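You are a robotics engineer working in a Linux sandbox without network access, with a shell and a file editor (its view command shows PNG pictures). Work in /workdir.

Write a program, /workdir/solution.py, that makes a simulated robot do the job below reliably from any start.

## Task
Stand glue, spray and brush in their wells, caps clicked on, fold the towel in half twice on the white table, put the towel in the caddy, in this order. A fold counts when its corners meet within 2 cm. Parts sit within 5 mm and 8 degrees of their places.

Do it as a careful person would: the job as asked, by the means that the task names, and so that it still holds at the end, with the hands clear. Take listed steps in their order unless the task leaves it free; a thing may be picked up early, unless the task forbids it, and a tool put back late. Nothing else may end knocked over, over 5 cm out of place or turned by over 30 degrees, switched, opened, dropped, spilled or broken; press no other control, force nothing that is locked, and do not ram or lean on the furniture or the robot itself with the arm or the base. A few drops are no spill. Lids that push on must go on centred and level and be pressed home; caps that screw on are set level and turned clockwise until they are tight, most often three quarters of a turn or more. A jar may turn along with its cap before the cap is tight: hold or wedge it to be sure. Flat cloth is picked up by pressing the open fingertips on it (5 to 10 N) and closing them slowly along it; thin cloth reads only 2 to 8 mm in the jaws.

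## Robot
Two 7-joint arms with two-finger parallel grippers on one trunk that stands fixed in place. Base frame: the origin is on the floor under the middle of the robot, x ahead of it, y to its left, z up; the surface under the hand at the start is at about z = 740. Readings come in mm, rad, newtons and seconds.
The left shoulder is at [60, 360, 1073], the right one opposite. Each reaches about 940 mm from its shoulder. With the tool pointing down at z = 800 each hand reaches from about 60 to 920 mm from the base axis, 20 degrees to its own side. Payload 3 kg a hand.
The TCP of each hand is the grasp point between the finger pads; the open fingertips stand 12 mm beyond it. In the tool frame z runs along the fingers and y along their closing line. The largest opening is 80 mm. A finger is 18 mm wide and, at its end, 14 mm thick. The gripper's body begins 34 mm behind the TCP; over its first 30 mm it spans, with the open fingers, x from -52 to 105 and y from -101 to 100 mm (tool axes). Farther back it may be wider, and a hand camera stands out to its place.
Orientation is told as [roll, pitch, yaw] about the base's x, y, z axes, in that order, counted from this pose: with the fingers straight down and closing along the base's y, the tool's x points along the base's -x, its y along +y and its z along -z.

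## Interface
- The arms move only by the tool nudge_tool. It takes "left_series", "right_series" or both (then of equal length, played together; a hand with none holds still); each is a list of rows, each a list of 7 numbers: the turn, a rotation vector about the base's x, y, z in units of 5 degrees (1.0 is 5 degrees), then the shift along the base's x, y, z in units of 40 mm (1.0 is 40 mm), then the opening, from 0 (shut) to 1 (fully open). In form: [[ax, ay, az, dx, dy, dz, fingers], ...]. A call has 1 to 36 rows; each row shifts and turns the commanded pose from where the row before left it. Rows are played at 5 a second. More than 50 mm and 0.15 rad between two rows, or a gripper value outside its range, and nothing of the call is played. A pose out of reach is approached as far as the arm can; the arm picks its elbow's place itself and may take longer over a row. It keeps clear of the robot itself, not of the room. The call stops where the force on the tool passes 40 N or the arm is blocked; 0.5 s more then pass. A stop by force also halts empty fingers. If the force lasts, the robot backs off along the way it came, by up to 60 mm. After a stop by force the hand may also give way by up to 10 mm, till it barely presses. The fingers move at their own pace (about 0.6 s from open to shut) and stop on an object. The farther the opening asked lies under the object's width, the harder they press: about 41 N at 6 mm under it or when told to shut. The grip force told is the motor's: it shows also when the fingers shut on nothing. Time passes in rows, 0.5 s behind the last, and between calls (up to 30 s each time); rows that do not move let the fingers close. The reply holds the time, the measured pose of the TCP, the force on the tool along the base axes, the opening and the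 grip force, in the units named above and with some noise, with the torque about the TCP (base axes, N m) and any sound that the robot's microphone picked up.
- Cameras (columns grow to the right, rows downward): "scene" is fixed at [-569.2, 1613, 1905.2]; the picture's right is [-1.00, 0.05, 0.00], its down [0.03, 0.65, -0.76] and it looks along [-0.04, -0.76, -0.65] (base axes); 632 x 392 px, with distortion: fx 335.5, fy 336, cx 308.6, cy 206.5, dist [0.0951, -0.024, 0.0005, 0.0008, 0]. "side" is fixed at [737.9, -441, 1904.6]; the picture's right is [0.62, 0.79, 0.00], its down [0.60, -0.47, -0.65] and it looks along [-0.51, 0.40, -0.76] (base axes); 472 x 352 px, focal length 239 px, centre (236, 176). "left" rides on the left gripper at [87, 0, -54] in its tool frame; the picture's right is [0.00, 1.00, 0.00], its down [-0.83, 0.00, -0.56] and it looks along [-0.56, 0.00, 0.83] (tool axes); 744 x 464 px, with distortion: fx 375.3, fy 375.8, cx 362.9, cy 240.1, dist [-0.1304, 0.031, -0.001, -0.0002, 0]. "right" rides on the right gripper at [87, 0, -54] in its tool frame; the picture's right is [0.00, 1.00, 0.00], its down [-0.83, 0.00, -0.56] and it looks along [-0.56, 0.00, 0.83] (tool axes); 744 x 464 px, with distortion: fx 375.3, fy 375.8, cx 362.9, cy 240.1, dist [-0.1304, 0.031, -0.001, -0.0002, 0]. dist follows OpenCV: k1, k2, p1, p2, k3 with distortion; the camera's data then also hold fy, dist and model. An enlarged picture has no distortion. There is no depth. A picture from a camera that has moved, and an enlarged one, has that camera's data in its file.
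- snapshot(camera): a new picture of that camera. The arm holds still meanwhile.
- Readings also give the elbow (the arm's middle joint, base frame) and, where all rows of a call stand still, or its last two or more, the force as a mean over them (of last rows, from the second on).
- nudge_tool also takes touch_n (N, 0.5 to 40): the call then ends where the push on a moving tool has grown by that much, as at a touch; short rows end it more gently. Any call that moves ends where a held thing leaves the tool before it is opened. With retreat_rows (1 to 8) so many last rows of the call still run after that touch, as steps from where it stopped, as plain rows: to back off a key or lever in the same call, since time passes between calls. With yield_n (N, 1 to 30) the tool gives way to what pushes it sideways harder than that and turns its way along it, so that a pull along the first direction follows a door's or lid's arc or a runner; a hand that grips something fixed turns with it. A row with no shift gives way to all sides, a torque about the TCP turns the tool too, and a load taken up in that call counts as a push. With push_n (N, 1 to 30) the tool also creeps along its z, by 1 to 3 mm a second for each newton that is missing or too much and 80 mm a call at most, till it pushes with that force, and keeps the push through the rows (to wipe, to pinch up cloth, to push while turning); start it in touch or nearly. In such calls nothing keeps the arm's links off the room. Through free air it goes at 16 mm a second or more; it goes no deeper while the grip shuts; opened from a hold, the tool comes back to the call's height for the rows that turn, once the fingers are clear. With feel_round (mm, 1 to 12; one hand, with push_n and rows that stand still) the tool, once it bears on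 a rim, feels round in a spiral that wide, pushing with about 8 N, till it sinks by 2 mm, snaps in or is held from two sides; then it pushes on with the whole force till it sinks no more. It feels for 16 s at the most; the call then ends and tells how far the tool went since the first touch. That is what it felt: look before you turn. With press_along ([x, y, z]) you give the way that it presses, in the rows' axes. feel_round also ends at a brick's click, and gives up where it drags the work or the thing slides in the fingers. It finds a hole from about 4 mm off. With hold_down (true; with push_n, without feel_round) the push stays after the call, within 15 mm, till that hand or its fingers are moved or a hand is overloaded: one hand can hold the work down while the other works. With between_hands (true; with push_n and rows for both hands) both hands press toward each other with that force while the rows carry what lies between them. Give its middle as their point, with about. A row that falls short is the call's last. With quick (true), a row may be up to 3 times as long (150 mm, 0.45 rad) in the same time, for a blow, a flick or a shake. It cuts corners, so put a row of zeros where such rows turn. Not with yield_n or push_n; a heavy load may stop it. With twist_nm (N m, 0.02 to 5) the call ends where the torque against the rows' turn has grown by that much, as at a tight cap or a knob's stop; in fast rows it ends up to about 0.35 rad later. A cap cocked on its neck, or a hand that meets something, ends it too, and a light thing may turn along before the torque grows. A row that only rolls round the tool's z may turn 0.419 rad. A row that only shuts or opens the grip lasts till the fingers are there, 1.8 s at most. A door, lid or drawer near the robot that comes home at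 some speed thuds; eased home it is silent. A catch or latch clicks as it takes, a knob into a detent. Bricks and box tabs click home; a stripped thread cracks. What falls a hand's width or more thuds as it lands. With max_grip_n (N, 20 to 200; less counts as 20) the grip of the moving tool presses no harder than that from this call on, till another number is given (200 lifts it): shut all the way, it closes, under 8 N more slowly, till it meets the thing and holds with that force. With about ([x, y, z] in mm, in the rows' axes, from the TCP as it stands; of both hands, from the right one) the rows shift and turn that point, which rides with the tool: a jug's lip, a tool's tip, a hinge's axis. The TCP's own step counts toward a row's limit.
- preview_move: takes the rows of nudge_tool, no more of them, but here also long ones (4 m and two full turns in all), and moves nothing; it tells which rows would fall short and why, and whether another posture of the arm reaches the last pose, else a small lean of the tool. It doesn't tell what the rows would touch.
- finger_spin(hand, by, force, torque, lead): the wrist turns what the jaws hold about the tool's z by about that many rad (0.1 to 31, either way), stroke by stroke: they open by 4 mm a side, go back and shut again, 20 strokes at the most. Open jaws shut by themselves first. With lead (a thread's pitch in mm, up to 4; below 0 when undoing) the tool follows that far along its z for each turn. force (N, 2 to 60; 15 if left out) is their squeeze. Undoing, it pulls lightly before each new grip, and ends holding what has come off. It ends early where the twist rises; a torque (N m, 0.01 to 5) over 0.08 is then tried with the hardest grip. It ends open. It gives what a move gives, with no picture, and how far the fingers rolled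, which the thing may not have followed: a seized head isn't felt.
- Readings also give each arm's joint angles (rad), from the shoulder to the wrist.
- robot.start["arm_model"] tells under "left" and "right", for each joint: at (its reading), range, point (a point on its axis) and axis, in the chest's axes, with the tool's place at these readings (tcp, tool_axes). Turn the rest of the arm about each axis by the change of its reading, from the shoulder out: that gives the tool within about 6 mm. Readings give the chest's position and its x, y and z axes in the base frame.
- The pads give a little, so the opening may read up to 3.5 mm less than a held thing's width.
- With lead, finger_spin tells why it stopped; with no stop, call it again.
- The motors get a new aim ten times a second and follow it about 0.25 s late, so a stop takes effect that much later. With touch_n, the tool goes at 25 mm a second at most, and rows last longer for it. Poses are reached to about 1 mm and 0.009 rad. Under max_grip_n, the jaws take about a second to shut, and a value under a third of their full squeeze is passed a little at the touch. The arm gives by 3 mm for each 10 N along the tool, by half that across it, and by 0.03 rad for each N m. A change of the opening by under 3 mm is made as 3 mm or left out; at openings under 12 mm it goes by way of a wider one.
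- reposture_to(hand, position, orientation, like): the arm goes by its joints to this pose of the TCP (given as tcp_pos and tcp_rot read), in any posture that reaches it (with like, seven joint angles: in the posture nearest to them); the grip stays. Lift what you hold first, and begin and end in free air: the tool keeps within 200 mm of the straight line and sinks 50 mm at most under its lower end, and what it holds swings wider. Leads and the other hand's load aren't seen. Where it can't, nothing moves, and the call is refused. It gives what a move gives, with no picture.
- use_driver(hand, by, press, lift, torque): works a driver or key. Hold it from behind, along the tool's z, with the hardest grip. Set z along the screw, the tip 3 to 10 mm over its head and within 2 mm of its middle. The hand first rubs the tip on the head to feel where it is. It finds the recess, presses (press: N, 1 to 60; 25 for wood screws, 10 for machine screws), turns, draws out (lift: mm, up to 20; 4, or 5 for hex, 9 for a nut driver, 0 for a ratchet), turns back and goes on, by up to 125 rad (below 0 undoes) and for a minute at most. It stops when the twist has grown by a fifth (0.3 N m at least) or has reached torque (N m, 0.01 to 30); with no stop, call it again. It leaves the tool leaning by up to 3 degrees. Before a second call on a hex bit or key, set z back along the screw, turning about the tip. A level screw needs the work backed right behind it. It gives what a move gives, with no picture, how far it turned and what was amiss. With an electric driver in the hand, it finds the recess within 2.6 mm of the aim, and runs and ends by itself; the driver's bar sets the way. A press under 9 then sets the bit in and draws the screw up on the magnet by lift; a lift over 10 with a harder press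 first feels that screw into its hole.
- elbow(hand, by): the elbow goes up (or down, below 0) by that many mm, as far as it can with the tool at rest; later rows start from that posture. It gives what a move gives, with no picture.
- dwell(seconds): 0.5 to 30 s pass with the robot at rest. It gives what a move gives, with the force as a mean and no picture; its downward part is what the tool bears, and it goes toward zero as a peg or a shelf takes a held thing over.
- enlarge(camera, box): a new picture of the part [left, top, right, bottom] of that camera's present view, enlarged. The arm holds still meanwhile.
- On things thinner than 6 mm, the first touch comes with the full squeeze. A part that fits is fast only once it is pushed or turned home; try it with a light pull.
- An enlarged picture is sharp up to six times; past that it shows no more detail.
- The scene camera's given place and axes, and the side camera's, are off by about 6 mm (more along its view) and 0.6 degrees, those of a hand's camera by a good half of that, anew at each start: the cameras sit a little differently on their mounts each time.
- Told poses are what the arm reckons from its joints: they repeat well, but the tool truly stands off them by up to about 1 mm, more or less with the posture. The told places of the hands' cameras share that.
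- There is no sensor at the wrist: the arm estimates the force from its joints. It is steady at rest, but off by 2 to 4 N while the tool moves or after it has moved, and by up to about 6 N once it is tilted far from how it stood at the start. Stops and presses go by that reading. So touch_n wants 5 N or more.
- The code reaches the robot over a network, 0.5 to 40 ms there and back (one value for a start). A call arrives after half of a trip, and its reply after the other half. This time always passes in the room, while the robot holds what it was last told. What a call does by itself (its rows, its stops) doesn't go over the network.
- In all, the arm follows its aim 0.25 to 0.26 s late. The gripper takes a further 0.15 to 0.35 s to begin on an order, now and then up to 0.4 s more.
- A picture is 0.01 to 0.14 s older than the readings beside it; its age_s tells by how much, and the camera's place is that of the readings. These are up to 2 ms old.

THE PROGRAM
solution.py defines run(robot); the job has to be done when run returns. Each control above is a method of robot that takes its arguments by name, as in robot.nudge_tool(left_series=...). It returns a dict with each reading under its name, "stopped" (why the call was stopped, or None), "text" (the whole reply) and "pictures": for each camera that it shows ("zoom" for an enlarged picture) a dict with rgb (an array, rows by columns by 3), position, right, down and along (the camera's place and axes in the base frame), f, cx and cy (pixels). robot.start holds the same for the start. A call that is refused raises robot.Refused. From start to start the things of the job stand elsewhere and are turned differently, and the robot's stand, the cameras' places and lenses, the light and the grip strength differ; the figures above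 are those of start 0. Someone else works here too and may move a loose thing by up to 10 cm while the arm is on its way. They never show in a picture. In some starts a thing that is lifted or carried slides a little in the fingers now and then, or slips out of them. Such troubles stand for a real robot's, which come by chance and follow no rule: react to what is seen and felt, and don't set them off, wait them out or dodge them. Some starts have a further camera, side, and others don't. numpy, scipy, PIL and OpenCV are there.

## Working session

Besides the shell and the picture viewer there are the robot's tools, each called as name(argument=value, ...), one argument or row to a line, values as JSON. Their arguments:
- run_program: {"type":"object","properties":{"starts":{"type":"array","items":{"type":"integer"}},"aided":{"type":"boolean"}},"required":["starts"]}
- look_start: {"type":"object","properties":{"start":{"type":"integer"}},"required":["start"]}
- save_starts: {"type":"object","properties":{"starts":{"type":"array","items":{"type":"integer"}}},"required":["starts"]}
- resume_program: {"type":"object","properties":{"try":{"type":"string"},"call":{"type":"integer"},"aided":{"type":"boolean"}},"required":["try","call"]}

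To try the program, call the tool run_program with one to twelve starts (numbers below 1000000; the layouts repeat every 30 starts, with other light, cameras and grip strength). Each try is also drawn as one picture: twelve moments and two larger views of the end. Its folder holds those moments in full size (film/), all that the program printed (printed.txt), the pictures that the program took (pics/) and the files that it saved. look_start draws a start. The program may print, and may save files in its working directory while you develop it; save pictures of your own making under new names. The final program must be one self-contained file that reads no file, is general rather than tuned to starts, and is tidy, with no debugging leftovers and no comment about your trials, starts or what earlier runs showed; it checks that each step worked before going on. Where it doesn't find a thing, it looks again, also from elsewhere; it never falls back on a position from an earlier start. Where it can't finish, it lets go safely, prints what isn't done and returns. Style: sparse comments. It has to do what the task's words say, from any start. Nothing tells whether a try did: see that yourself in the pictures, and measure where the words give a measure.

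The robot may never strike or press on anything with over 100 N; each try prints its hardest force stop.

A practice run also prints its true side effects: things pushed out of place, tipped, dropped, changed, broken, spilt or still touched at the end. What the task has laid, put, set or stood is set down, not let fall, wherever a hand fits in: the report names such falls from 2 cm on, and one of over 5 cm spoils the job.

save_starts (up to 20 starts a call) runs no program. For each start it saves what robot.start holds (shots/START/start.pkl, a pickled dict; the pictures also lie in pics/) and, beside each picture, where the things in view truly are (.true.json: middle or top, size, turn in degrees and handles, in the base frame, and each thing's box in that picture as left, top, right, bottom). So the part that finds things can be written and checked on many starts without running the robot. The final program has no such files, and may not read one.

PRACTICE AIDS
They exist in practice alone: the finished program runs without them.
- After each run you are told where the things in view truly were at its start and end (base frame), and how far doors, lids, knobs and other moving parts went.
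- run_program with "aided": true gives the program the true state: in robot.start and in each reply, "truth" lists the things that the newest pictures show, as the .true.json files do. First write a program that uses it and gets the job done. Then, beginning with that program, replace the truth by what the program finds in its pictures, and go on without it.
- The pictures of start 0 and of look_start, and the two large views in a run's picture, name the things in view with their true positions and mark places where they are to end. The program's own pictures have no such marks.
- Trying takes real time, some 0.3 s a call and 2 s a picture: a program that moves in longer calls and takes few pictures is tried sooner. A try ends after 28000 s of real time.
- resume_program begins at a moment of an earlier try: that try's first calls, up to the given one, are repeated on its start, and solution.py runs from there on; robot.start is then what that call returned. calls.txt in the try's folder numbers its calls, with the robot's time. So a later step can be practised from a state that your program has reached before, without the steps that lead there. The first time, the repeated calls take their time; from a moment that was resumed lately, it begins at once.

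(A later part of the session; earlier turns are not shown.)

```bash
cd /workdir && ls && wc -l src/*.py && cat dev/mk.sh && cat src/f_towel.py
```

```text
dev
pics
runs
shots
solution.py
src
start0
view
   255 src/a_base.py
   179 src/b_view.py
   353 src/c_things.py
   126 src/d_bench.py
   415 src/e_stow.py
   372 src/f_towel.py
   121 src/g_fold.py
   177 src/h_carry.py
    42 src/i_run.py
  2040 total
#!/bin/bash
cd /workdir; cat src/*.py dev/dbg.py $(for n in "$@"; do echo dev/$n.py; done) > solution.py; python3 dev/lint.py solution.py


# ---------------------------------------------------------------- the towel's outline

WIDTH = 315.0
PRESS = 751.0


class Tip:
    """A point of the outline that juts out, with the two straight stretches that leave it."""

    def __init__(self, border, k):
        self.p, self.arms, self.runs, middles, wobble = border[k], [], [], [], []
        for way in (1, -1):
            side = border[(k + way * np.arange(6, 345)) % len(border)]
            middle = side[:30].mean(0)
            arm = np.linalg.svd(side[:30] - middle)[2][0]
            arm *= np.sign(arm @ (middle - self.p))
            wobble.append(np.std((side[:30] - middle) @ np.cross(arm, UP)))
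            bends = [abs((side[:n] - side[0]) @ np.cross(unit(side[n] - side[0]), UP)).max() > 2.5 + n / 60
                     for n in range(20, len(side), 4)]
            self.runs.append(side[16 + 4 * (bends + [True]).index(True)] - self.p)
            self.arms.append(arm)
            middles.append(middle)
        self.angle = (heading(self.arms[1]) - heading(self.arms[0])) % 360
        along = np.linalg.lstsq(np.c_[self.arms[0], -self.arms[1]], middles[1] - middles[0], rcond=None)[0]
        self.blunt = np.linalg.norm(border - middles[0] - along[0] * self.arms[0], axis=1).min()
        self.wobble = max(wobble)
        self.chance = (0.1 + 0.85 * math.exp(-((self.angle - 90) / 15) ** 2) * math.exp(-(self.wobble / 2.5) ** 2))

    def normal(self, k):
        return np.cross(self.arms[k], UP) * (1 - 2 * k)

    def holds(self):
        """Places to nip it, each with the way out over the edge and its worth."""
        out = -unit(self.arms[0] + self.arms[1])
        along = 18 / math.tan(math.radians(min(self.angle, 100) / 2))
        beside = [(self.p + along * self.arms[k], self.normal(k), 1.0) for k in (0, 1)]
        return beside + [(self.p - 4 * out, out, 0.85)]


class Sheet:
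    """The towel's outline on the table, counter-clockwise in steps of a millimetre."""

    def __init__(self, chart, blob, whole):
        self.whole, self.area = whole, blob.sum() * chart.cell ** 2 / WIDTH ** 2
        self.middle = at(chart.place(np.argwhere(blob).mean(0)[::-1])[0], 0)
        line = ndimage.gaussian_filter1d(np.pad(chart.place(outline(blob)), ((0, 0), (0, 1))), 1.5, axis=0, mode="wrap")
        way = np.r_[0, np.cumsum(np.linalg.norm(np.diff(line, axis=0), axis=1))]
        self.border = np.column_stack([np.interp(np.arange(way[-1]), way, column) for column in line.T])
        ahead, behind = (np.roll(self.border, k, 0) - self.border for k in (-22, 22))
        bend = np.degrees(np.arctan2(behind[:, 1], behind[:, 0]) - np.arctan2(ahead[:, 1], ahead[:, 0])) % 360
        sharpest = (bend == ndimage.minimum_filter1d(bend, 41, mode="wrap")) & (bend < 145)
        self.tips = [Tip(self.border, k) for k in np.flatnonzero(sharpest)]
        self.box = np.pad(cv2.boxPoints(cv2.minAreaRect(self.border[:, :2].astype(np.float32))), ((0, 0), (0, 1))).astype(float)
        self.sides = np.sort([norm(self.box[k] - self.box[1]) for k in (0, 2)])
        self.corners = np.array([self.border[np.argmax(self.border @ (b - self.box.mean(0)))] for b in self.box])

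    def squared(self, corner):
        """Where the straight parts of the two sides that lead to a corner would meet."""
        k = np.linalg.norm(self.border - corner, axis=1).argmin()
        lines = [cv2.fitLine(self.border[(k + way * np.arange(22, 110)) % len(self.border), :2].astype(np.float32),
                             cv2.DIST_L1, 0, 0.01, 0.01)[:, 0] for way in (1, -1)]
        along = np.linalg.lstsq(np.c_[lines[0][:2], -lines[1][:2]], lines[1][2:] - lines[0][2:], rcond=None)[0]
        return at(lines[0][2:] + along[0] * lines[0][:2], 0)

    def ends(self, way):
        """The far and the near corners along a way, each by the hand on whose side it lies."""
        corners = sorted(map(self.squared, self.corners), key=lambda p: -p @ way)
        return [dict(zip(HANDS, sorted(pair, key=lambda p: p @ np.cross(way, UP)))) for pair in (corners[:2], corners[2:])]

    def axis(self, wish):
        """The direction of a side that comes nearest to the wished one."""
        return max((unit(a - b) for a, b in zip(self.box, np.roll(self.box, 1, 0))), key=lambda way: way @ wish)

    def lengthwise(self):
        way = unit(max((self.box[k] - self.box[1] for k in (0, 2)), key=norm))
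        return way if way[1] > 0 else -way

    def blunt(self):
        """How far each corner falls short of the rectangle round the towel."""
        return np.linalg.norm(self.box - self.corners, axis=1)

    def shaped(self, folds, slack=1.0):
        """Whether it has the size of a towel with so many even folds."""
        sides = WIDTH / vec(1 + (folds > 0), 1 + (folds > 1))
        return (abs(self.sides - sides - 1.5).max() < 9 * slack and self.area * 2 ** folds > 1 - 0.07 * slack
                and self.blunt().max() < 45 * slack)


def find_sheet(view, far, z=TABLE + 2):
    chart = Chart(view.eye[:2] - 400, (min(view.eye[0] + 400, far), view.eye[1] + 400), 1.0)
    level = chart.points(z)
    orange = view.sample(255 * (view.tones["orange"] & view.open).astype(np.uint8), level) > 127
    found = blobs(cv2.morphologyEx(orange.astype(np.uint8), cv2.MORPH_CLOSE, np.ones((3, 3))), 6000)
    if not found:
        return None
    unseen = ndimage.binary_dilation(view.sample(view.open.astype(np.uint8), level) == 0, iterations=4)
    return Sheet(chart, ndimage.binary_fill_holes(found[0]), not (unseen & found[0]).any())


# ---------------------------------------------------------------- handling the towel

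def nip_axes(out, side, tilt=0.0, dip=3.0):
    """Fingers closing across an edge that faces `out`, the outer one lower, the camera to the left (1) or right (-1)."""
    return turn(np.cross(UP, out), dip) @ tool(heading(out) - 90 * side, tilt)


def gap(poses, opening=44):
    """The least distance between the two hands."""
    left, right = (p + hand_points(opening) @ axes.T for p, axes in poses.values())
    return cKDTree(left).query(right, distance_upper_bound=60)[0].min()


def abreast(middle, across, span, tilts, turns=(0, 0)):
    """Both hands with their cameras outward; `across` is the heading from the right one to the left one."""
    return {h: (middle + SIDE[h] * toward(across) * span / 2, tool(across - 180 * (h == "left") + turns[k], tilts[k]))
            for k, h in enumerate(HANDS)}


def raised(poses, z, apart=0.0):
    middle = np.mean([p for p, _ in poses.values()], 0)
    return {h: (at(p + apart * unit(p - middle), z), axes) for h, (p, axes) in poses.items()}


class Folder:
    def __init__(self, bench):
        self.bench, self.rig = bench, bench.rig
        self.place = vec(bench.near + 220, -230, 0)
        self.start = max(bench.near + 20, 372)
        self.side = next((y for y in range(70, -150, -5) if self.side_fits(y)), -150)
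        self.laid = False

    # ------------------------------------------------------------ room and reach

    def fits(self, h, p, axes, opening=44):
        if not (within_reach(h, p, axes) and within_reach(h, at(p, 860), axes)):
            return False
        skin = hand_points(opening)
        points = p + skin @ axes.T
        fingers = skin[:, 2] > -12
        return (self.bench.caddy.level(points[fingers], 8).max() == TABLE and points[fingers, 0].min() > self.bench.near + 2
                and self.bench.headroom(points[~fingers], self.bench.things(), 10) > 5)

    def side_fits(self, y):
        """Whether the towel's left side, and the left hand on it, stay clear of the caddy."""
        side = np.linspace((self.start - 20, y, PRESS), (self.start + WIDTH + 40, y, PRESS), 14)
        return self.bench.caddy.level(side, 22).max() == TABLE and all(
            self.bench.room((p + (0, 10, 12), tool(-90)), 44, self.bench.things(), 15) > 5 for p in side)

    def leaning(self, middle, across, span):
        """The least outward lean that keeps the wrists apart and the hands within reach."""
        least = np.clip((250 - span) / 8, 0, 17)
        options = [(-min(least + extra, 20), -least) for extra in (0, 6, 12, 18)]
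        return next((tilts for tilts in options if within_reach("left", *abreast(middle, across, span, tilts)["left"])), options[-1])

    def grips(self, h, holds, yaw, least):
        """Poses for nipping at one of the holds, each with its worth, the best first."""
        found = []
        for (p, out, worth), side in itertools.product(holds, (-1, 1)):
            change = abs(wrap(heading(out) - 90 * side - yaw))
            if change < 100:
                for tilt in (-least, -least - 9, -20):
                    pose = (at(p - 12 * out, PRESS - 0.1 * tilt), nip_axes(out, side, max(tilt, -20), 1))
                    if self.fits(h, *pose):
                        found.append((worth * (1 - (change / 200) ** 2), pose))
                        break
        return sorted(found, key=lambda grip: -grip[0])

    # ------------------------------------------------------------ looking and gripping

    def stand_by(self, h):
        p = vec(430, 280, 1000) if h == "left" else vec(450, -480, 980)
        if norm(self.rig.aim[h][0] - p) > 5:
            self.rig.travel(h, p, tool(-90 * SIDE[h]), FULL, height=930)

    def make_way(self, h):
        self.part()
        self.stand_by(OTHER[h])

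    def look(self, height=500):
        self.make_way("right")
        around = itertools.cycle([(0, 0, 0), (0, -200, 0), (0, 200, 0)])
        for attempt in range(5):
            p = np.clip(self.place, (400, -450, 0), (620, 50, 0))
            view = self.bench.overlook("right", p, min(height + 60 * attempt, 600), 90 - 45 * (attempt % 3))
            sheet = find_sheet(view, self.bench.far)
            self.place = sheet.middle if sheet else vec(self.bench.near + 220, -230, 0) + next(around)
            if sheet and sheet.whole:
                draw_sheet(self.rig, view, sheet)  #D
                return sheet
        raise Failed("the towel was not found")

    def approach(self, poses):
        return self.rig.glide(raised(poses, 890, 25)) + [raised(poses, 815)]

    def go(self, legs, **options):
        stop = self.rig.play(legs, **options)
        if stop:
            raise Failed(f"the hands were stopped: {stop}")

    def press(self, poses, jaw, force=8):
        """Sets the open fingertips on the cloth with about 8 N."""
        rig = self.rig
        self.go(self.approach(poses) + [{h: (p + 14 * UP, None, jaw) for h, (p, _) in poses.items()} | {"speed": 100}])
        lag = {h: np.clip(rig.aim[h][0] - rig.pos(h), -2, 2) for h in poses}
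        free = {h: rig.force(h)[2] for h in poses}
        rig.play([{h: (p + lag[h] + 3.5 * UP,) for h, (p, _) in poses.items()}], speed=30)
        push = {h: rig.force(h)[2] - free[h] for h in poses}
        rig.play([{h: (rig.aim[h][0] + (0.3 * (push[h] - force) if push[h] > 4.5 else -1.1 - 0.3 * force) * UP,) for h in poses}], speed=25)
        X['before'] = {h: round(rig.force(h)[2] - free[h], 1) for h in poses}  #D

    def nip(self, poses, jaw=40, force=8):
        """Pinches the cloth up; returns whether every hand holds it."""
        rig = self.rig
        self.press(poses, jaw, force)
        rig.play([{h: (None, None, 0) for h in poses}], max_grip_n=40)
        rig.play([{h: (rig.aim[h][0] + 3 * UP, None, 0) for h in poses}, {**{h: () for h in poses}, "rows": 2}], max_grip_n=200)
        niplog(rig, poses, X['before'])  #D
        return self.holding(poses)

    def holding(self, hands):
        return all(self.rig.width(h) > 0.8 for h in hands)

    def let_go(self, hands, jaw=30, away=(0, 0, 0)):
        rig = self.rig
        rig.play([{h: (None, None, jaw) for h in hands}])
        rig.play([{h: (rig.aim[h][0] + away,) for h in hands},
                  {h: (at(rig.aim[h][0] + away, max(rig.aim[h][0][2], 795)),) for h in hands}], speed=100)

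    def part(self):
        """Takes the hands up and apart."""
        rig = self.rig
        if max(rig.aim[h][0][2] for h in HANDS) < 880:
            rig.play([{h: (p + (0, -40 * (h == "right"), 0), axes) for h, (p, axes) in raised(rig.aim, 890, 15).items()}])

    # ------------------------------------------------------------ spreading

    def drape(self, poses, length, end):
        """Draws the hanging cloth over the table toward the robot, then away from it, and leaves it there."""
        top = TABLE + length + 25
        x = max(end - length - 110, 280)
        self.rig.play([poses(590, top + 5), poses(590, top + 5) | {"rows": 4}, poses(530, top - 35), poses(450, top - 80),
                       poses(375, top - 150), poses(x + 40, top - 40), poses(x, top + 5)], speed=200)
        path = [(x + 40, top - 30), (x + 130, top - 50), (end - 55, 798), (end - 25, 778), (end, 768)]
        self.rig.play([poses(*point) for point in path], speed=220)
        self.let_go(poses(0, 0), away=(20, 0, 0))
        self.iron(lambda ahead, z: poses(end + 23 + ahead, z))

    def iron(self, poses, back=35):
        """The front fingertip skims the cloth, turns over what is folded back from a crease, and presses it flat."""
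        def tip(ahead, z, speed):
            return {h: (p + 5 * (axes[2, 2] + 1) ** 0.5 * UP, axes, 44) for h, (p, axes) in poses(ahead - 36, z).items()} | {"speed": speed}

        self.rig.play([tip(-back, 795, 150), tip(-back, 762, 100), tip(5 - back, 756.5, 30), tip(-8, 756.5, 40), tip(5, 758, 40),
                       tip(15, 753, 25), tip(15, 753, 25), tip(15, 815, 120)])

    def smooth(self, corner, out, blunt):
        """Strokes out a corner that is turned up."""
        for h in HANDS[::-1]:
            for _, (p, axes) in self.grips(h, [(corner - 22 * out, out, 1)], easy_yaw(h, corner), 0)[:1]:
                mark('smooth', [p])  #D
                self.make_way(h)
                self.go(self.approach({h: (p - 40 * out, axes)}))
                return self.iron(lambda ahead, z: {h: (at(corner + (ahead - 12) * out, z), axes)}, 1.45 * blunt + 3)

    def by_one(self, pose, **nip):
        """Hangs the towel from one place, which leaves a true corner trailing."""
        rig, end, y = self.rig, min(self.start + 440, self.bench.far - 85), self.side - WIDTH / 2
        mark('one', [pose[0]])  #D
        if not self.nip({"right": pose}, **nip):
            self.let_go(["right"])
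            return False
        rig.move("right", at(pose[0], 900))
        rig.play([{"right": pose} for pose in sweep("right", rig.aim["right"], (vec(420, y, 1080), tool(90)))])
        self.drape(lambda x, z: {"right": (vec(x, y, z), tool(90))}, 380, end)
        self.place, self.laid = vec(end - 210, y, 0), True
        return True

    def by_tip(self, sheet):
        for tip in sorted(sheet.tips, key=lambda tip: -tip.chance - norm(tip.p - sheet.middle) / 200):
            for _, pose in self.grips("right", tip.holds(), 50, 0)[:1]:
                return self.by_one(pose)
        raise Failed("no part of the towel can be gripped")

    def unfold(self, sheet):
        """Hangs a folded towel from the open corner of its top layer alone."""
        corner = min(sheet.corners, key=lambda p: p @ vec(2, -1, 0))
        p = at(corner + 42 * unit(sheet.middle - corner), PRESS + 2)
        return any(self.by_one((p, tool(90)), jaw=jaw, force=force) for jaw, force in ((30, 6), (40, 8)))

    def pairs(self, sheet):
        """Pairs of holds with how much nearer to flat the towel is likely to get by them."""
        chance = {tip: tip.chance * (1 if not self.laid or tip.p[0] < sheet.middle[0] else 0.7) for tip in sheet.tips}
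        for a, b in itertools.combinations(sheet.tips, 2):
            span = norm(a.p - b.p)
            joined = any(norm(one.p + run - other.p) < 25 for one, other in ((a, b), (b, a)) for run in one.runs)
            both = chance[a] * chance[b]
            worth = (0.25 * max(chance[a], chance[b]) + 0.05) * min(span / WIDTH, 1)
            worth += both * (0.15 if span > WIDTH + 15 else 1.0 if joined and span > WIDTH - 25 else 0.5)
            yield worth, a.holds(), b.holds()
        for tip, k in itertools.product(sheet.tips, (0, 1)):
            length, along = norm(tip.runs[k]), unit(tip.runs[k])
            if 150 < length < WIDTH + 10:
                out = np.cross(along, UP) * (1 - 2 * k)
                yield 0.75 * chance[tip] * length / WIDTH, tip.holds(), [(tip.p + (length - 15) * along, out, 1.0)]

    def best_pair(self, sheet):
        rig, found = self.rig, []
        for worth, *holds in sorted(self.pairs(sheet), key=lambda pair: -pair[0]):
            holds.sort(key=lambda options: options[0][0] @ vec(0.3, -1, 0))
            line = holds[0][0][0] - holds[1][0][0]
            if norm(line) > 125 and 25 < heading(line) < 178:
                least = np.clip((250 - norm(line)) / 8, 0, 17)
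                grips = [self.grips(h, options, heading(line) - 180 * (h == "left"), least) for h, options in zip(HANDS, holds)]
                both = [(worth * a * b, {"left": left, "right": right}) for (a, left), (b, right) in itertools.product(*grips)]
                found += sorted((pair for pair in both if gap(pair[1]) > 18), key=lambda pair: -pair[0])[:3]
        for worth, poses in sorted(found, key=lambda pair: -pair[0])[:20]:
            if rig.can(self.approach(poses) + [poses] + self.hoist(poses)):
                log('  pair', round(worth, 2))  #D
                return poses
        return None

    def hoist(self, poses):
        """Legs that lift both hands from their holds to side by side over the free part of the table."""
        left, right = (p for p, _ in poses.values())
        across, span = heading(left - right), norm(left - right)
        own = [angles(h, *poses[h]) for h in HANDS]
        middle = vec(430, self.side - max(span, WIDTH) / 2, 1060)
        first = np.r_[(left + right)[:2] / 2, 830, across, span, own[0][1], own[1][1],
                      wrap(own[0][0] - across + 180), wrap(own[1][0] - across)]
        last = np.r_[middle, 90, span, self.leaning(middle, 90, span), 0, 0]
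        return [abreast(q[:3], q[3], q[4], q[5:7], q[7:]) for q in np.linspace(first, last, 4)]

    def by_pair(self, poses):
        """Lifts the towel by two holds, draws it taut between them and lays it down again."""
        rig = self.rig
        mark('two', [p for p, _ in poses.values()])  #D
        if not self.nip(poses):
            return self.let_go(HANDS)
        rig.play(self.hoist(poses), spin=0.12)
        middle, span = (rig.aim["left"][0] + rig.aim["right"][0]) / 2, norm(rig.aim["left"][0] - rig.aim["right"][0])
        last = np.r_[middle, 90, span, self.leaning(middle, 90, span)]
        rig.play([abreast(last[:3], 90, 1.45 * WIDTH, last[5:7])], touch_n=7)
        if not self.holding(HANDS): log('NOTE lost')  #D
        taut = norm(rig.pos("left") - rig.pos("right"))
        log('TAUT', round(span), round(taut), rig.force('left'), rig.force('right'), rig.width('left'), rig.width('right'))  #D
        span = min(taut - 8, self.side - self.bench.right - 125)
        y = min(self.side - 15 - span / 2, max(self.side - WIDTH / 2 - 20, self.bench.right + 125 + span / 2))
        length = math.hypot(300, max(0, 290 - taut)) if taut < 340 else 260
        end = self.start + min(length - 10, 320)
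        tilts = self.leaning(vec(end, y, 762), 90, span)
        rig.play([abreast(last[:3], 90, span, last[5:7])], speed=60)
        self.drape(lambda x, z: abreast(vec(x, y, z), 90, span, tilts), length, end)
        self.place, self.laid = vec(end - 135, y, 0), True

    def spread(self, sheet):
        """Works on the towel until it lies flat and open."""
        stroked = False
        for attempt in range(14):
            flat, blunt = sheet.shaped(0), sheet.blunt()
            if flat and (blunt.max() < 14 or attempt > 9):
                return sheet
            if flat and not stroked:
                for corner, short in zip(sheet.box[blunt >= 14], blunt[blunt >= 14]):
                    self.smooth(corner, unit(corner - sheet.middle), short)
            elif poses := self.best_pair(sheet):
                self.by_pair(poses)
            else:
                self.by_tip(sheet)
            stroked, sheet = flat and not stroked, self.look()
        raise Failed("the towel could not be spread out")
```

```bash
cd /workdir && cat src/g_fold.py src/h_carry.py src/i_run.py
```

```text
    # ------------------------------------------------------------ folding

    def midline(self, sheet, way, insets):
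        """Middle, heading and length of the line across `way` that halves the towel, less an inset at each end."""
        far, near = sheet.ends(way)
        left, right = ((far[h] + near[h]) / 2 for h in HANDS)
        left, right = left + insets[0] * unit(right - left), right + insets[1] * unit(left - right)
        return (left + right) / 2, heading(left - right) % 360, norm(left - right)

    def lay(self, span, tilts, y, rolls=(25, 45), beyond=35):
        """Legs that let the hanging halves down beyond the table's edge and draw them over it, which straightens their hems."""
        edge = self.bench.near
        end = max(edge + 240, 550)
        path = [(edge + 140, 930, 0.5), (edge - beyond, 930, 1), *[(edge - beyond, 930, 1)] * 3, (edge - beyond, 825, 1),
                (edge + 110, 815, 1), (edge + 150, 810, 0.9), (end - 62, 795, 0.45), (end - 22, 772, 0.2), (end, 762, 0)]
        return [{h: (p, turn((0, 1, 0), part * roll) @ axes)
                 for roll, (h, (p, axes)) in zip(rolls, abreast(vec(x, y, z), 90, span, tilts).items())} for x, z, part in path]

    def lane_fits(self, legs):
        """Whether the left hand, and the cloth's side beside it, pass the caddy."""
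        poses = [leg["left"] for leg in legs]
        between = [pose for a, b in zip(poses, poses[1:]) for pose in sweep("left", a, b, 3)]
        side = np.linspace(at(poses[1][0], PRESS), at(poses[-1][0], PRESS), 14) + (20, 18, 0)
        return (self.bench.caddy.level(side, 18).max() == TABLE
                and all(self.bench.room(pose, 30, self.bench.things(), 12) > 5 for pose in between))

    def lane(self, *lay):
        return next((y for y in np.arange(70 - lay[0] / 2, -400, -10) if self.lane_fits(self.lay(*lay[:2], y, *lay[2:]))), -400)

    def fold(self, middle, across, span, lean):
        """Lifts the towel by its midline, turns it parallel to the table's edge and lays it down; tells if both hands kept it."""
        rig = self.rig
        top, over = at(middle, 930), vec(480, self.lane(span, lean), 930)
        self.go([abreast(top, across, span, lean) | {"speed": 110}]
                + [abreast(top + f * (over - top), across + f * (90 - across), span, lean)
                   for f in np.linspace(0, 1, 2 + int(abs(across - 90) / 16))[1:]], speed=130, spin=0.11)
        log('HANG', [rig.width(h) for h in HANDS]); rel(rig, 'hang')  #D
        kept = self.holding(HANDS)
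        options = itertools.product((35, 22, 10), ((25, 45), (45, 45), (10, 55)), (lean, (lean[0] / 2, 1.2 * lean[1]), (-20, lean[1])))
        lays = (self.lay(span, tilts, self.lane(span, tilts, rolls, beyond), rolls, beyond) for beyond, rolls, tilts in options)
        legs = next((legs for legs in lays if rig.can(legs, 40)), None) or self.lay(span, lean, over[1])
        log('  lane', round(legs[0]['left'][0][1] - span / 2), [angles(h, *legs[1][h]).round().tolist() for h in HANDS], 'beyond', round(self.bench.near - legs[1]['left'][0][0]))  #D
        stop = rig.play(legs, speed=130, spin=0.11) if kept else True
        if stop:
            rig.play(legs[-4:], speed=130, spin=0.11)
        log('LAID', stop); rel(rig, 'laid')  #D
        kept = self.holding(HANDS)
        self.place = (rig.aim["left"][0] + rig.aim["right"][0]) / 2 - (70, 0, 0)
        self.let_go(HANDS, 30, (10, 0, 0))
        return kept

    def hover(self, poses, jaw):
        """Stops just over the poses; returns for each hand where to aim and the force that it reads in free air."""
        rig = self.rig
        self.go(self.approach(poses) + [{h: (p + 14 * UP, None, jaw) for h, (p, _) in poses.items()} | {"speed": 100}])
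        return {h: (p + np.clip(rig.aim[h][0] - rig.pos(h), -2, 2), rig.force(h)[2]) for h, (p, _) in poses.items()}

    def bear(self, h, p, free, force):
        """Sets the fingertips on the cloth with a force."""
        rig = self.rig
        if p is not None:
            rig.move(h, p + UP, speed=30)
        for _ in range(3):
            surplus = rig.force(h)[2] - free - force
            if abs(surplus) < 2:
                break
            rig.shift(h, 0.36 * surplus * UP, speed=25)

    def first_fold(self, sheet):
        middle, across, span = self.midline(sheet, sheet.axis(vec(1, 0, 0)), (16, 16))
        poses = abreast(at(middle, PRESS), across, span, (0, 0))
        mark('fold1', [p for p, _ in poses.values()]); c = tc(self.rig)  #D
        if not self.nip(poses, 44):
            self.let_go(HANDS)
            return False
        kept = self.fold(middle, across, span, (0, 0))
        pairlog(self.rig, c, across)  #D
        return kept

    def second_fold(self, sheet):
        """The right hand takes the folded side; the left one bites the open side until its opening tells of both layers."""
        rig, lean = self.rig, (-19, -19)
        middle, across, span = self.midline(sheet, sheet.lengthwise(), (38, 12))
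        poses = abreast(at(middle, PRESS + 3), across, span, lean)
        mark('fold2', [p for p, _ in poses.values()]); c = tc(self.rig)  #D
        marks = self.hover(poses, 44)
        self.bear("right", *marks["right"], 11)
        rig.grip("right", 0, max_grip_n=20)
        rig.shift("right", 18 * UP, speed=40)
        self.bear("left", *marks["left"], 12)
        for attempt in range(4):
            rig.grip("left", 0, max_grip_n=20)
            down = {h: (rig.aim[h][0],) for h in HANDS}
            rig.play([abreast(at(middle, 775), across, span, lean)], speed=60)
            take(rig, c, 'up')  #D
            if 3.2 < rig.width("left") < 8 or attempt == 3:
                break
            rig.play([down], speed=40)
            rig.grip("left", 44)
            self.bear("left", None, marks["left"][1], 12)
        kept = self.fold(middle, across, span, lean)
        rel(rig, 'PACKET')  #D
        return kept

    def run(self):
        sheet = self.look()
        for _ in range(4):
            sheet = self.spread(sheet)
            log('FLAT at call', _N[0], self.rig.read['time'])  #D
            for folds, fold in enumerate((self.first_fold, self.second_fold), 1):
                kept = fold(sheet)
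                sheet = self.look(420)
                log('FOLDED', folds, 'at call', _N[0], kept, sheet.shaped(folds), sheet.sides.round(), round(sheet.area, 3), sheet.blunt().round())  #D
                if not (kept and sheet.shaped(folds)):
                    break
            else:
                return
            if sheet.shaped(folds, 4) and self.unfold(sheet):
                sheet = self.look()
        raise Failed("the towel could not be folded evenly")


# ---------------------------------------------------------------- bringing the folded towel into the tray

NIP = 89.0
# Ways in from the caddy's -x side, each with a cost: x, y of the packet's middle and the heading of its closed corner.
HOME = (0, -12, 45)
ENTRIES = [
    (0, [(-208, -218, 45), HOME]),
    (100, [(-250, -55, 0), (-105, -55, 5), (-45, -45, 28), HOME]),
    (100, [(-45, -250, 90), (-45, -115, 85), (-33, -55, 62), HOME]),
    (200, [(-215, 45, -60), (-165, -15, -38), (-95, -45, -5), (-40, -38, 25), HOME]),
]


def steps(track):
    """A track of (x, y, heading) in steps of at most 25 mm and 8 degrees."""
    parts = [np.linspace(a, b, 2 + int(max(norm((b - a)[:2]) / 25, abs(b[2] - a[2]) / 8)))[1:] for a, b in zip(track, track[1:])]
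    return np.vstack([track[:1], *parts])


def square(state, half=81.0):
    return np.array([at(state, TABLE) + half * 2 ** 0.5 * toward(state[2] + a) for a in range(0, 360, 90)])


def eased(h, p, yaw):
    """A pose that leans toward or away from the shoulder just as far as the reach asks."""
    across = np.cross(at(p - shoulder(h), 0), UP)
    poses = ((p, turn(across, lean) @ tool(yaw)) for lean in sorted(range(-24, 31, 2), key=abs))
    return next((pose for pose in poses if 240 < stretch(h, *pose) < 660), (p, tool(yaw)))


class Carrier:
    """Moves the twice-folded towel without hanging it up, which would part its corners."""

    def __init__(self, folder):
        self.folder, self.bench, self.rig = folder, folder.bench, folder.rig
        self.state = vec(*folder.place[:2], -45)

    def look(self):
        """Finds the packet anew, keeping track of its closed corner."""
        for height in (330, 430, 560):
            p = at(self.state, TABLE + height)
            h = "left" if p[1] > -20 else "right"
            self.folder.make_way(h)
            yaws = heading(p - shoulder(h)) - SIDE[h] * vec(0, 45, 90, 135)
            yaw = min(yaws, key=lambda yaw: abs(stretch(h, p - tool(yaw, 25) @ LENS, tool(yaw, 25)) - 480))
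            view = self.bench.overlook(h, p, height, yaw)
            sheet = find_sheet(view, self.bench.far + 60, min(self.bench.caddy.level(p), FLOOR) + 5)
            if sheet:
                middle = sheet.box.mean(0)
                self.state = vec(*middle[:2], self.state[2] + wrap(heading(sheet.box[0] - sheet.box[1]) + 45 - self.state[2], 90))
                if sheet.whole:
                    draw_sheet(self.rig, view, sheet); log('STATE', self.state.round(), 'local', self.bench.caddy.local(middle)[:2].round(), round(wrap(self.state[2] - self.bench.caddy.pose[2]))); rel(self.rig, 'look')  #D
                    return sheet
        raise Failed("the folded towel was not found")

    def free(self, h, pose, opening):
        skin = hand_points(opening)
        body = pose[0] + skin[skin[:, 2] < -12] @ pose[1].T
        return (within_reach(h, *pose) and stretch(h, *pose) < 672 and self.bench.headroom(body, self.bench.things(), 3) > 2)

    def prefix(self, h, poses, opening):
        """How many of the poses the hand can go through."""
        yaws = [angles(h, *pose)[0] for pose in poses]
        return next((k for k, pose in enumerate(poses)
                     if abs(yaws[k] - yaws[max(k - 1, 0)]) > 90 or not self.free(h, pose, opening)), len(poses))

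    # ------------------------------------------------------------ sliding under two fingertips

    def way_to(self, goal):
        """A track on the table that keeps the packet off the caddy."""
        caddy, start = self.bench.caddy, self.state
        goal = vec(*goal[:2], start[2] + wrap(goal[2] - start[2]))
        track = np.linspace(start, goal, 12)
        for state in track[1:-1]:
            away = unit(at(state, 0) - caddy.place((0, 30, 0)))[:2]
            while caddy.level(np.vstack([np.linspace(a, b, 6) for a, b in zip(square(state), np.roll(square(state), 1, 0))]), 14).max() > TABLE:
                state[:2] += 4 * away
        return steps(track)

    def slide(self, track):
        """Slides the packet as far along the track as one hold allows."""
        rig, z = self.rig, min(self.bench.caddy.level(at(track[0], 0)), FLOOR) + 18
        options = []
        for h, yaw, tilt in itertools.product(HANDS, range(0, 360, 30), (0, 15, 28)):
            poses = [(at(state, z - 0.02 * tilt), tool(yaw + state[2] - track[0, 2], tilt)) for state in track]
            count = self.prefix(h, poses, FULL)
            if count > 1:
                strain = max(abs(stretch(h, *pose) - 470) / 200 + abs(angles(h, *pose)[0] - easy_yaw(h, pose[0])) / 150 for pose in poses[:count])
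                options.append((3 * count / len(track) + 2 * (count == len(track)) - tilt / 30 - strain / 3, h, poses[:count]))
        for _, h, poses in sorted(options, key=lambda option: -option[0])[:12]:
            self.folder.make_way(h)
            if rig.can(self.folder.approach({h: poses[0]}) + [{h: pose} for pose in poses[::2] + poses[-1:]]):
                log('SLIDE', h, len(poses), len(track), angles(h, *poses[0]).round(), angles(h, *poses[-1]).round())  #D
                mark = self.folder.hover({h: poses[0]}, FULL)[h]
                self.folder.bear(h, *mark, 8)
                offset = rig.aim[h][0] - poses[0][0]
                rig.play([{h: (p + offset, axes)} for p, axes in poses[1:]], speed=130)
                rig.move(h, at(rig.aim[h][0], 890), speed=150)
                self.state = track[len(poses) - 1].copy()
                return
        raise Failed("the folded towel is out of reach")

    # ------------------------------------------------------------ drawing it over the rim

    def draw_poses(self, track, side, tilt):
        """The left hand on the packet's closed corner: nipping, along the track, and setting down."""
        def hold(state, z):
            return at(state, z) + NIP * toward(state[2]), state[2] - 90 * side

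        p, yaw = hold(track[0], 16)
        return [(p + self.bench.caddy.level(p) * UP, tool(yaw, tilt)), *(eased("left", *hold(state, 800)) for state in track[1:]), eased("left", *hold(track[-1], FLOOR + 18))]

    def entries(self):
        """The ways into the tray that the hand can follow, the best first."""
        bench, caddy, found = self.bench, self.bench.caddy, []
        for (cost, way), mirror in itertools.product(ENTRIES, (1, -1)):
            track = steps(np.array([(*caddy.place((mirror * x, y, 0))[:2], caddy.pose[2] + 90 + mirror * (a - 90)) for x, y, a in way]))
            approach = self.way_to(track[0])
            corners = np.vstack([square(state)[:, 0] for state in np.vstack([approach, track])])
            beyond = np.maximum([bench.near - corners.min(), 3 * (corners.max() - bench.far - 15), track[0, 1] - caddy.pose[1] - 40], 0).sum()
            length = np.linalg.norm(np.diff(approach[:, :2], axis=0), axis=1).sum()
            for tilt, side in itertools.product((0, 12, 24), (1, -1)):
                poses = self.draw_poses(track, side, tilt)
                if self.prefix("left", poses, 52) == len(poses):
                    found.append((length + 8 * beyond + 10 * tilt + cost, track, side, tilt))
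                    break
        log('ENTRIES', [(round(f[0]), caddy.local(at(f[1][0], 0))[:2].round().tolist(), *f[2:]) for f in sorted(found, key=lambda entry: entry[0])[:4]])  #D
        return [entry[1:] for entry in sorted(found, key=lambda entry: entry[0])]

    def draw_in(self, track, side, tilt):
        rig, folder, h = self.rig, self.folder, "left"
        start = self.state + (0, 0, track[0, 2] - self.state[2] - wrap(track[0, 2] - self.state[2]))
        track = track + np.clip(np.linspace(1, -1, len(track)), 0, 1)[:, None] * (start - track[0])
        first, *poses, (end, axes) = self.draw_poses(track, side, tilt)
        folder.make_way(h)
        folder.bear(h, *folder.hover({h: first}, 52)[h], 11)
        rig.grip(h, 0, max_grip_n=40)
        rig.move(h, at(first[0], 795) + 8 * toward(start[2]), speed=80, max_grip_n=200)
        rel(rig, 'nipped')  #D
        if not folder.holding([h]):
            return folder.let_go([h])
        stop = rig.play([{h: pose} for pose in poses], speed=125)
        rel(rig, 'dragged')  #D
        if stop or not folder.holding([h]):
            log('NOTE drag', stop)  #D
            self.state = track[np.linalg.norm([p - rig.pos(h) for p, _ in poses], axis=1).argmin()].copy()
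            return folder.let_go([h])
        end, slope = end + 5 * toward(track[-1, 2]), abs(axes[2, 1])
        rig.move(h, end + max(10, 20 * slope) * UP, axes, speed=50)
        if slope < 0.1:
            folder.bear(h, end, rig.force(h)[2], 7)
        rig.grip(h, 48)
        rig.move(h, at(end, 890), speed=120)
        self.state = track[-1].copy()

    def run(self):
        self.folder.make_way("left")
        self.bench.measure_caddy("left")
        caddy, sheet = self.bench.caddy, self.look()
        for track, side, tilt in self.entries()[:1]:
            for _ in range(10):
                off = np.linalg.norm(track[:, :2] - self.state[:2], axis=1)
                if off[-1] < 45:
                    self.slide(steps([self.state, vec(*caddy.origin[:2], self.state[2] + wrap(track[-1, 2] - self.state[2], 90))]))
                elif (caddy.level(sheet.border) > TABLE).mean() > 0.12:
                    self.draw_in(track[off.argmin():], side, tilt)
                elif off[0] < 15 and abs(wrap(self.state[2] - track[0, 2])) < 12:
                    log('STAGED at call', _N[0])  #D
                    self.draw_in(track, side, tilt)
                else:
                    self.slide(self.way_to(track[0]))
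                sheet = self.look()
                if abs(caddy.local(sheet.border)[:, :2]).max() < 102:
                    return sheet
        raise Failed("the towel could not be brought into the tray")


# ---------------------------------------------------------------- the job

def withdraw(rig):
    """Sets down what the hands still hold and takes them clear."""
    for h in HANDS:
        rig.sync(h)
        if rig.jaw[h] < 1:
            rig.move(h, at(rig.aim[h][0], PRESS), touch_n=7)
            rig.grip(h, rig.width(h) + 20)
    rig.play([{h: (at(p, max(p[2], 910)),) for h, (p, _) in rig.aim.items()}], speed=100)
    for h in HANDS:
        rig.park(h)


def run(robot):
    rig = Rig(robot)
    bench = Bench(rig)
    due = ["standing glue, spray and brush in their wells, caps on", "folding the towel twice", "putting the towel in the caddy"]
    try:
        rig.travel("left", vec(430, 280, 1000), tool(-90), FULL, height=930)
        rig.look("left")
        bench.measure_table()
        Stower(bench).run()
        log('STOWED at call', _N[0], rig.read['time'])  #D
        due.pop(0)
        folder = Folder(bench)
        folder.run()
        due.pop(0)
        packet = Carrier(folder).run()
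        log('IN TRAY', packet.sides.round(), round(packet.area, 3), packet.blunt().round(), rig.read['time'])  #D
        if not packet.shaped(2, 1.5):
            raise Failed("its folds have shifted")
        due.pop(0)
    except (Failed, robot.Refused) as trouble:
        log('FAILED', trouble)  #D
        print(f"Not done: {'; '.join(due)} ({trouble}).")
    try:
        withdraw(rig)
    except (Failed, robot.Refused) as trouble:
        print(f"The hands are not clear: {trouble}.")
```

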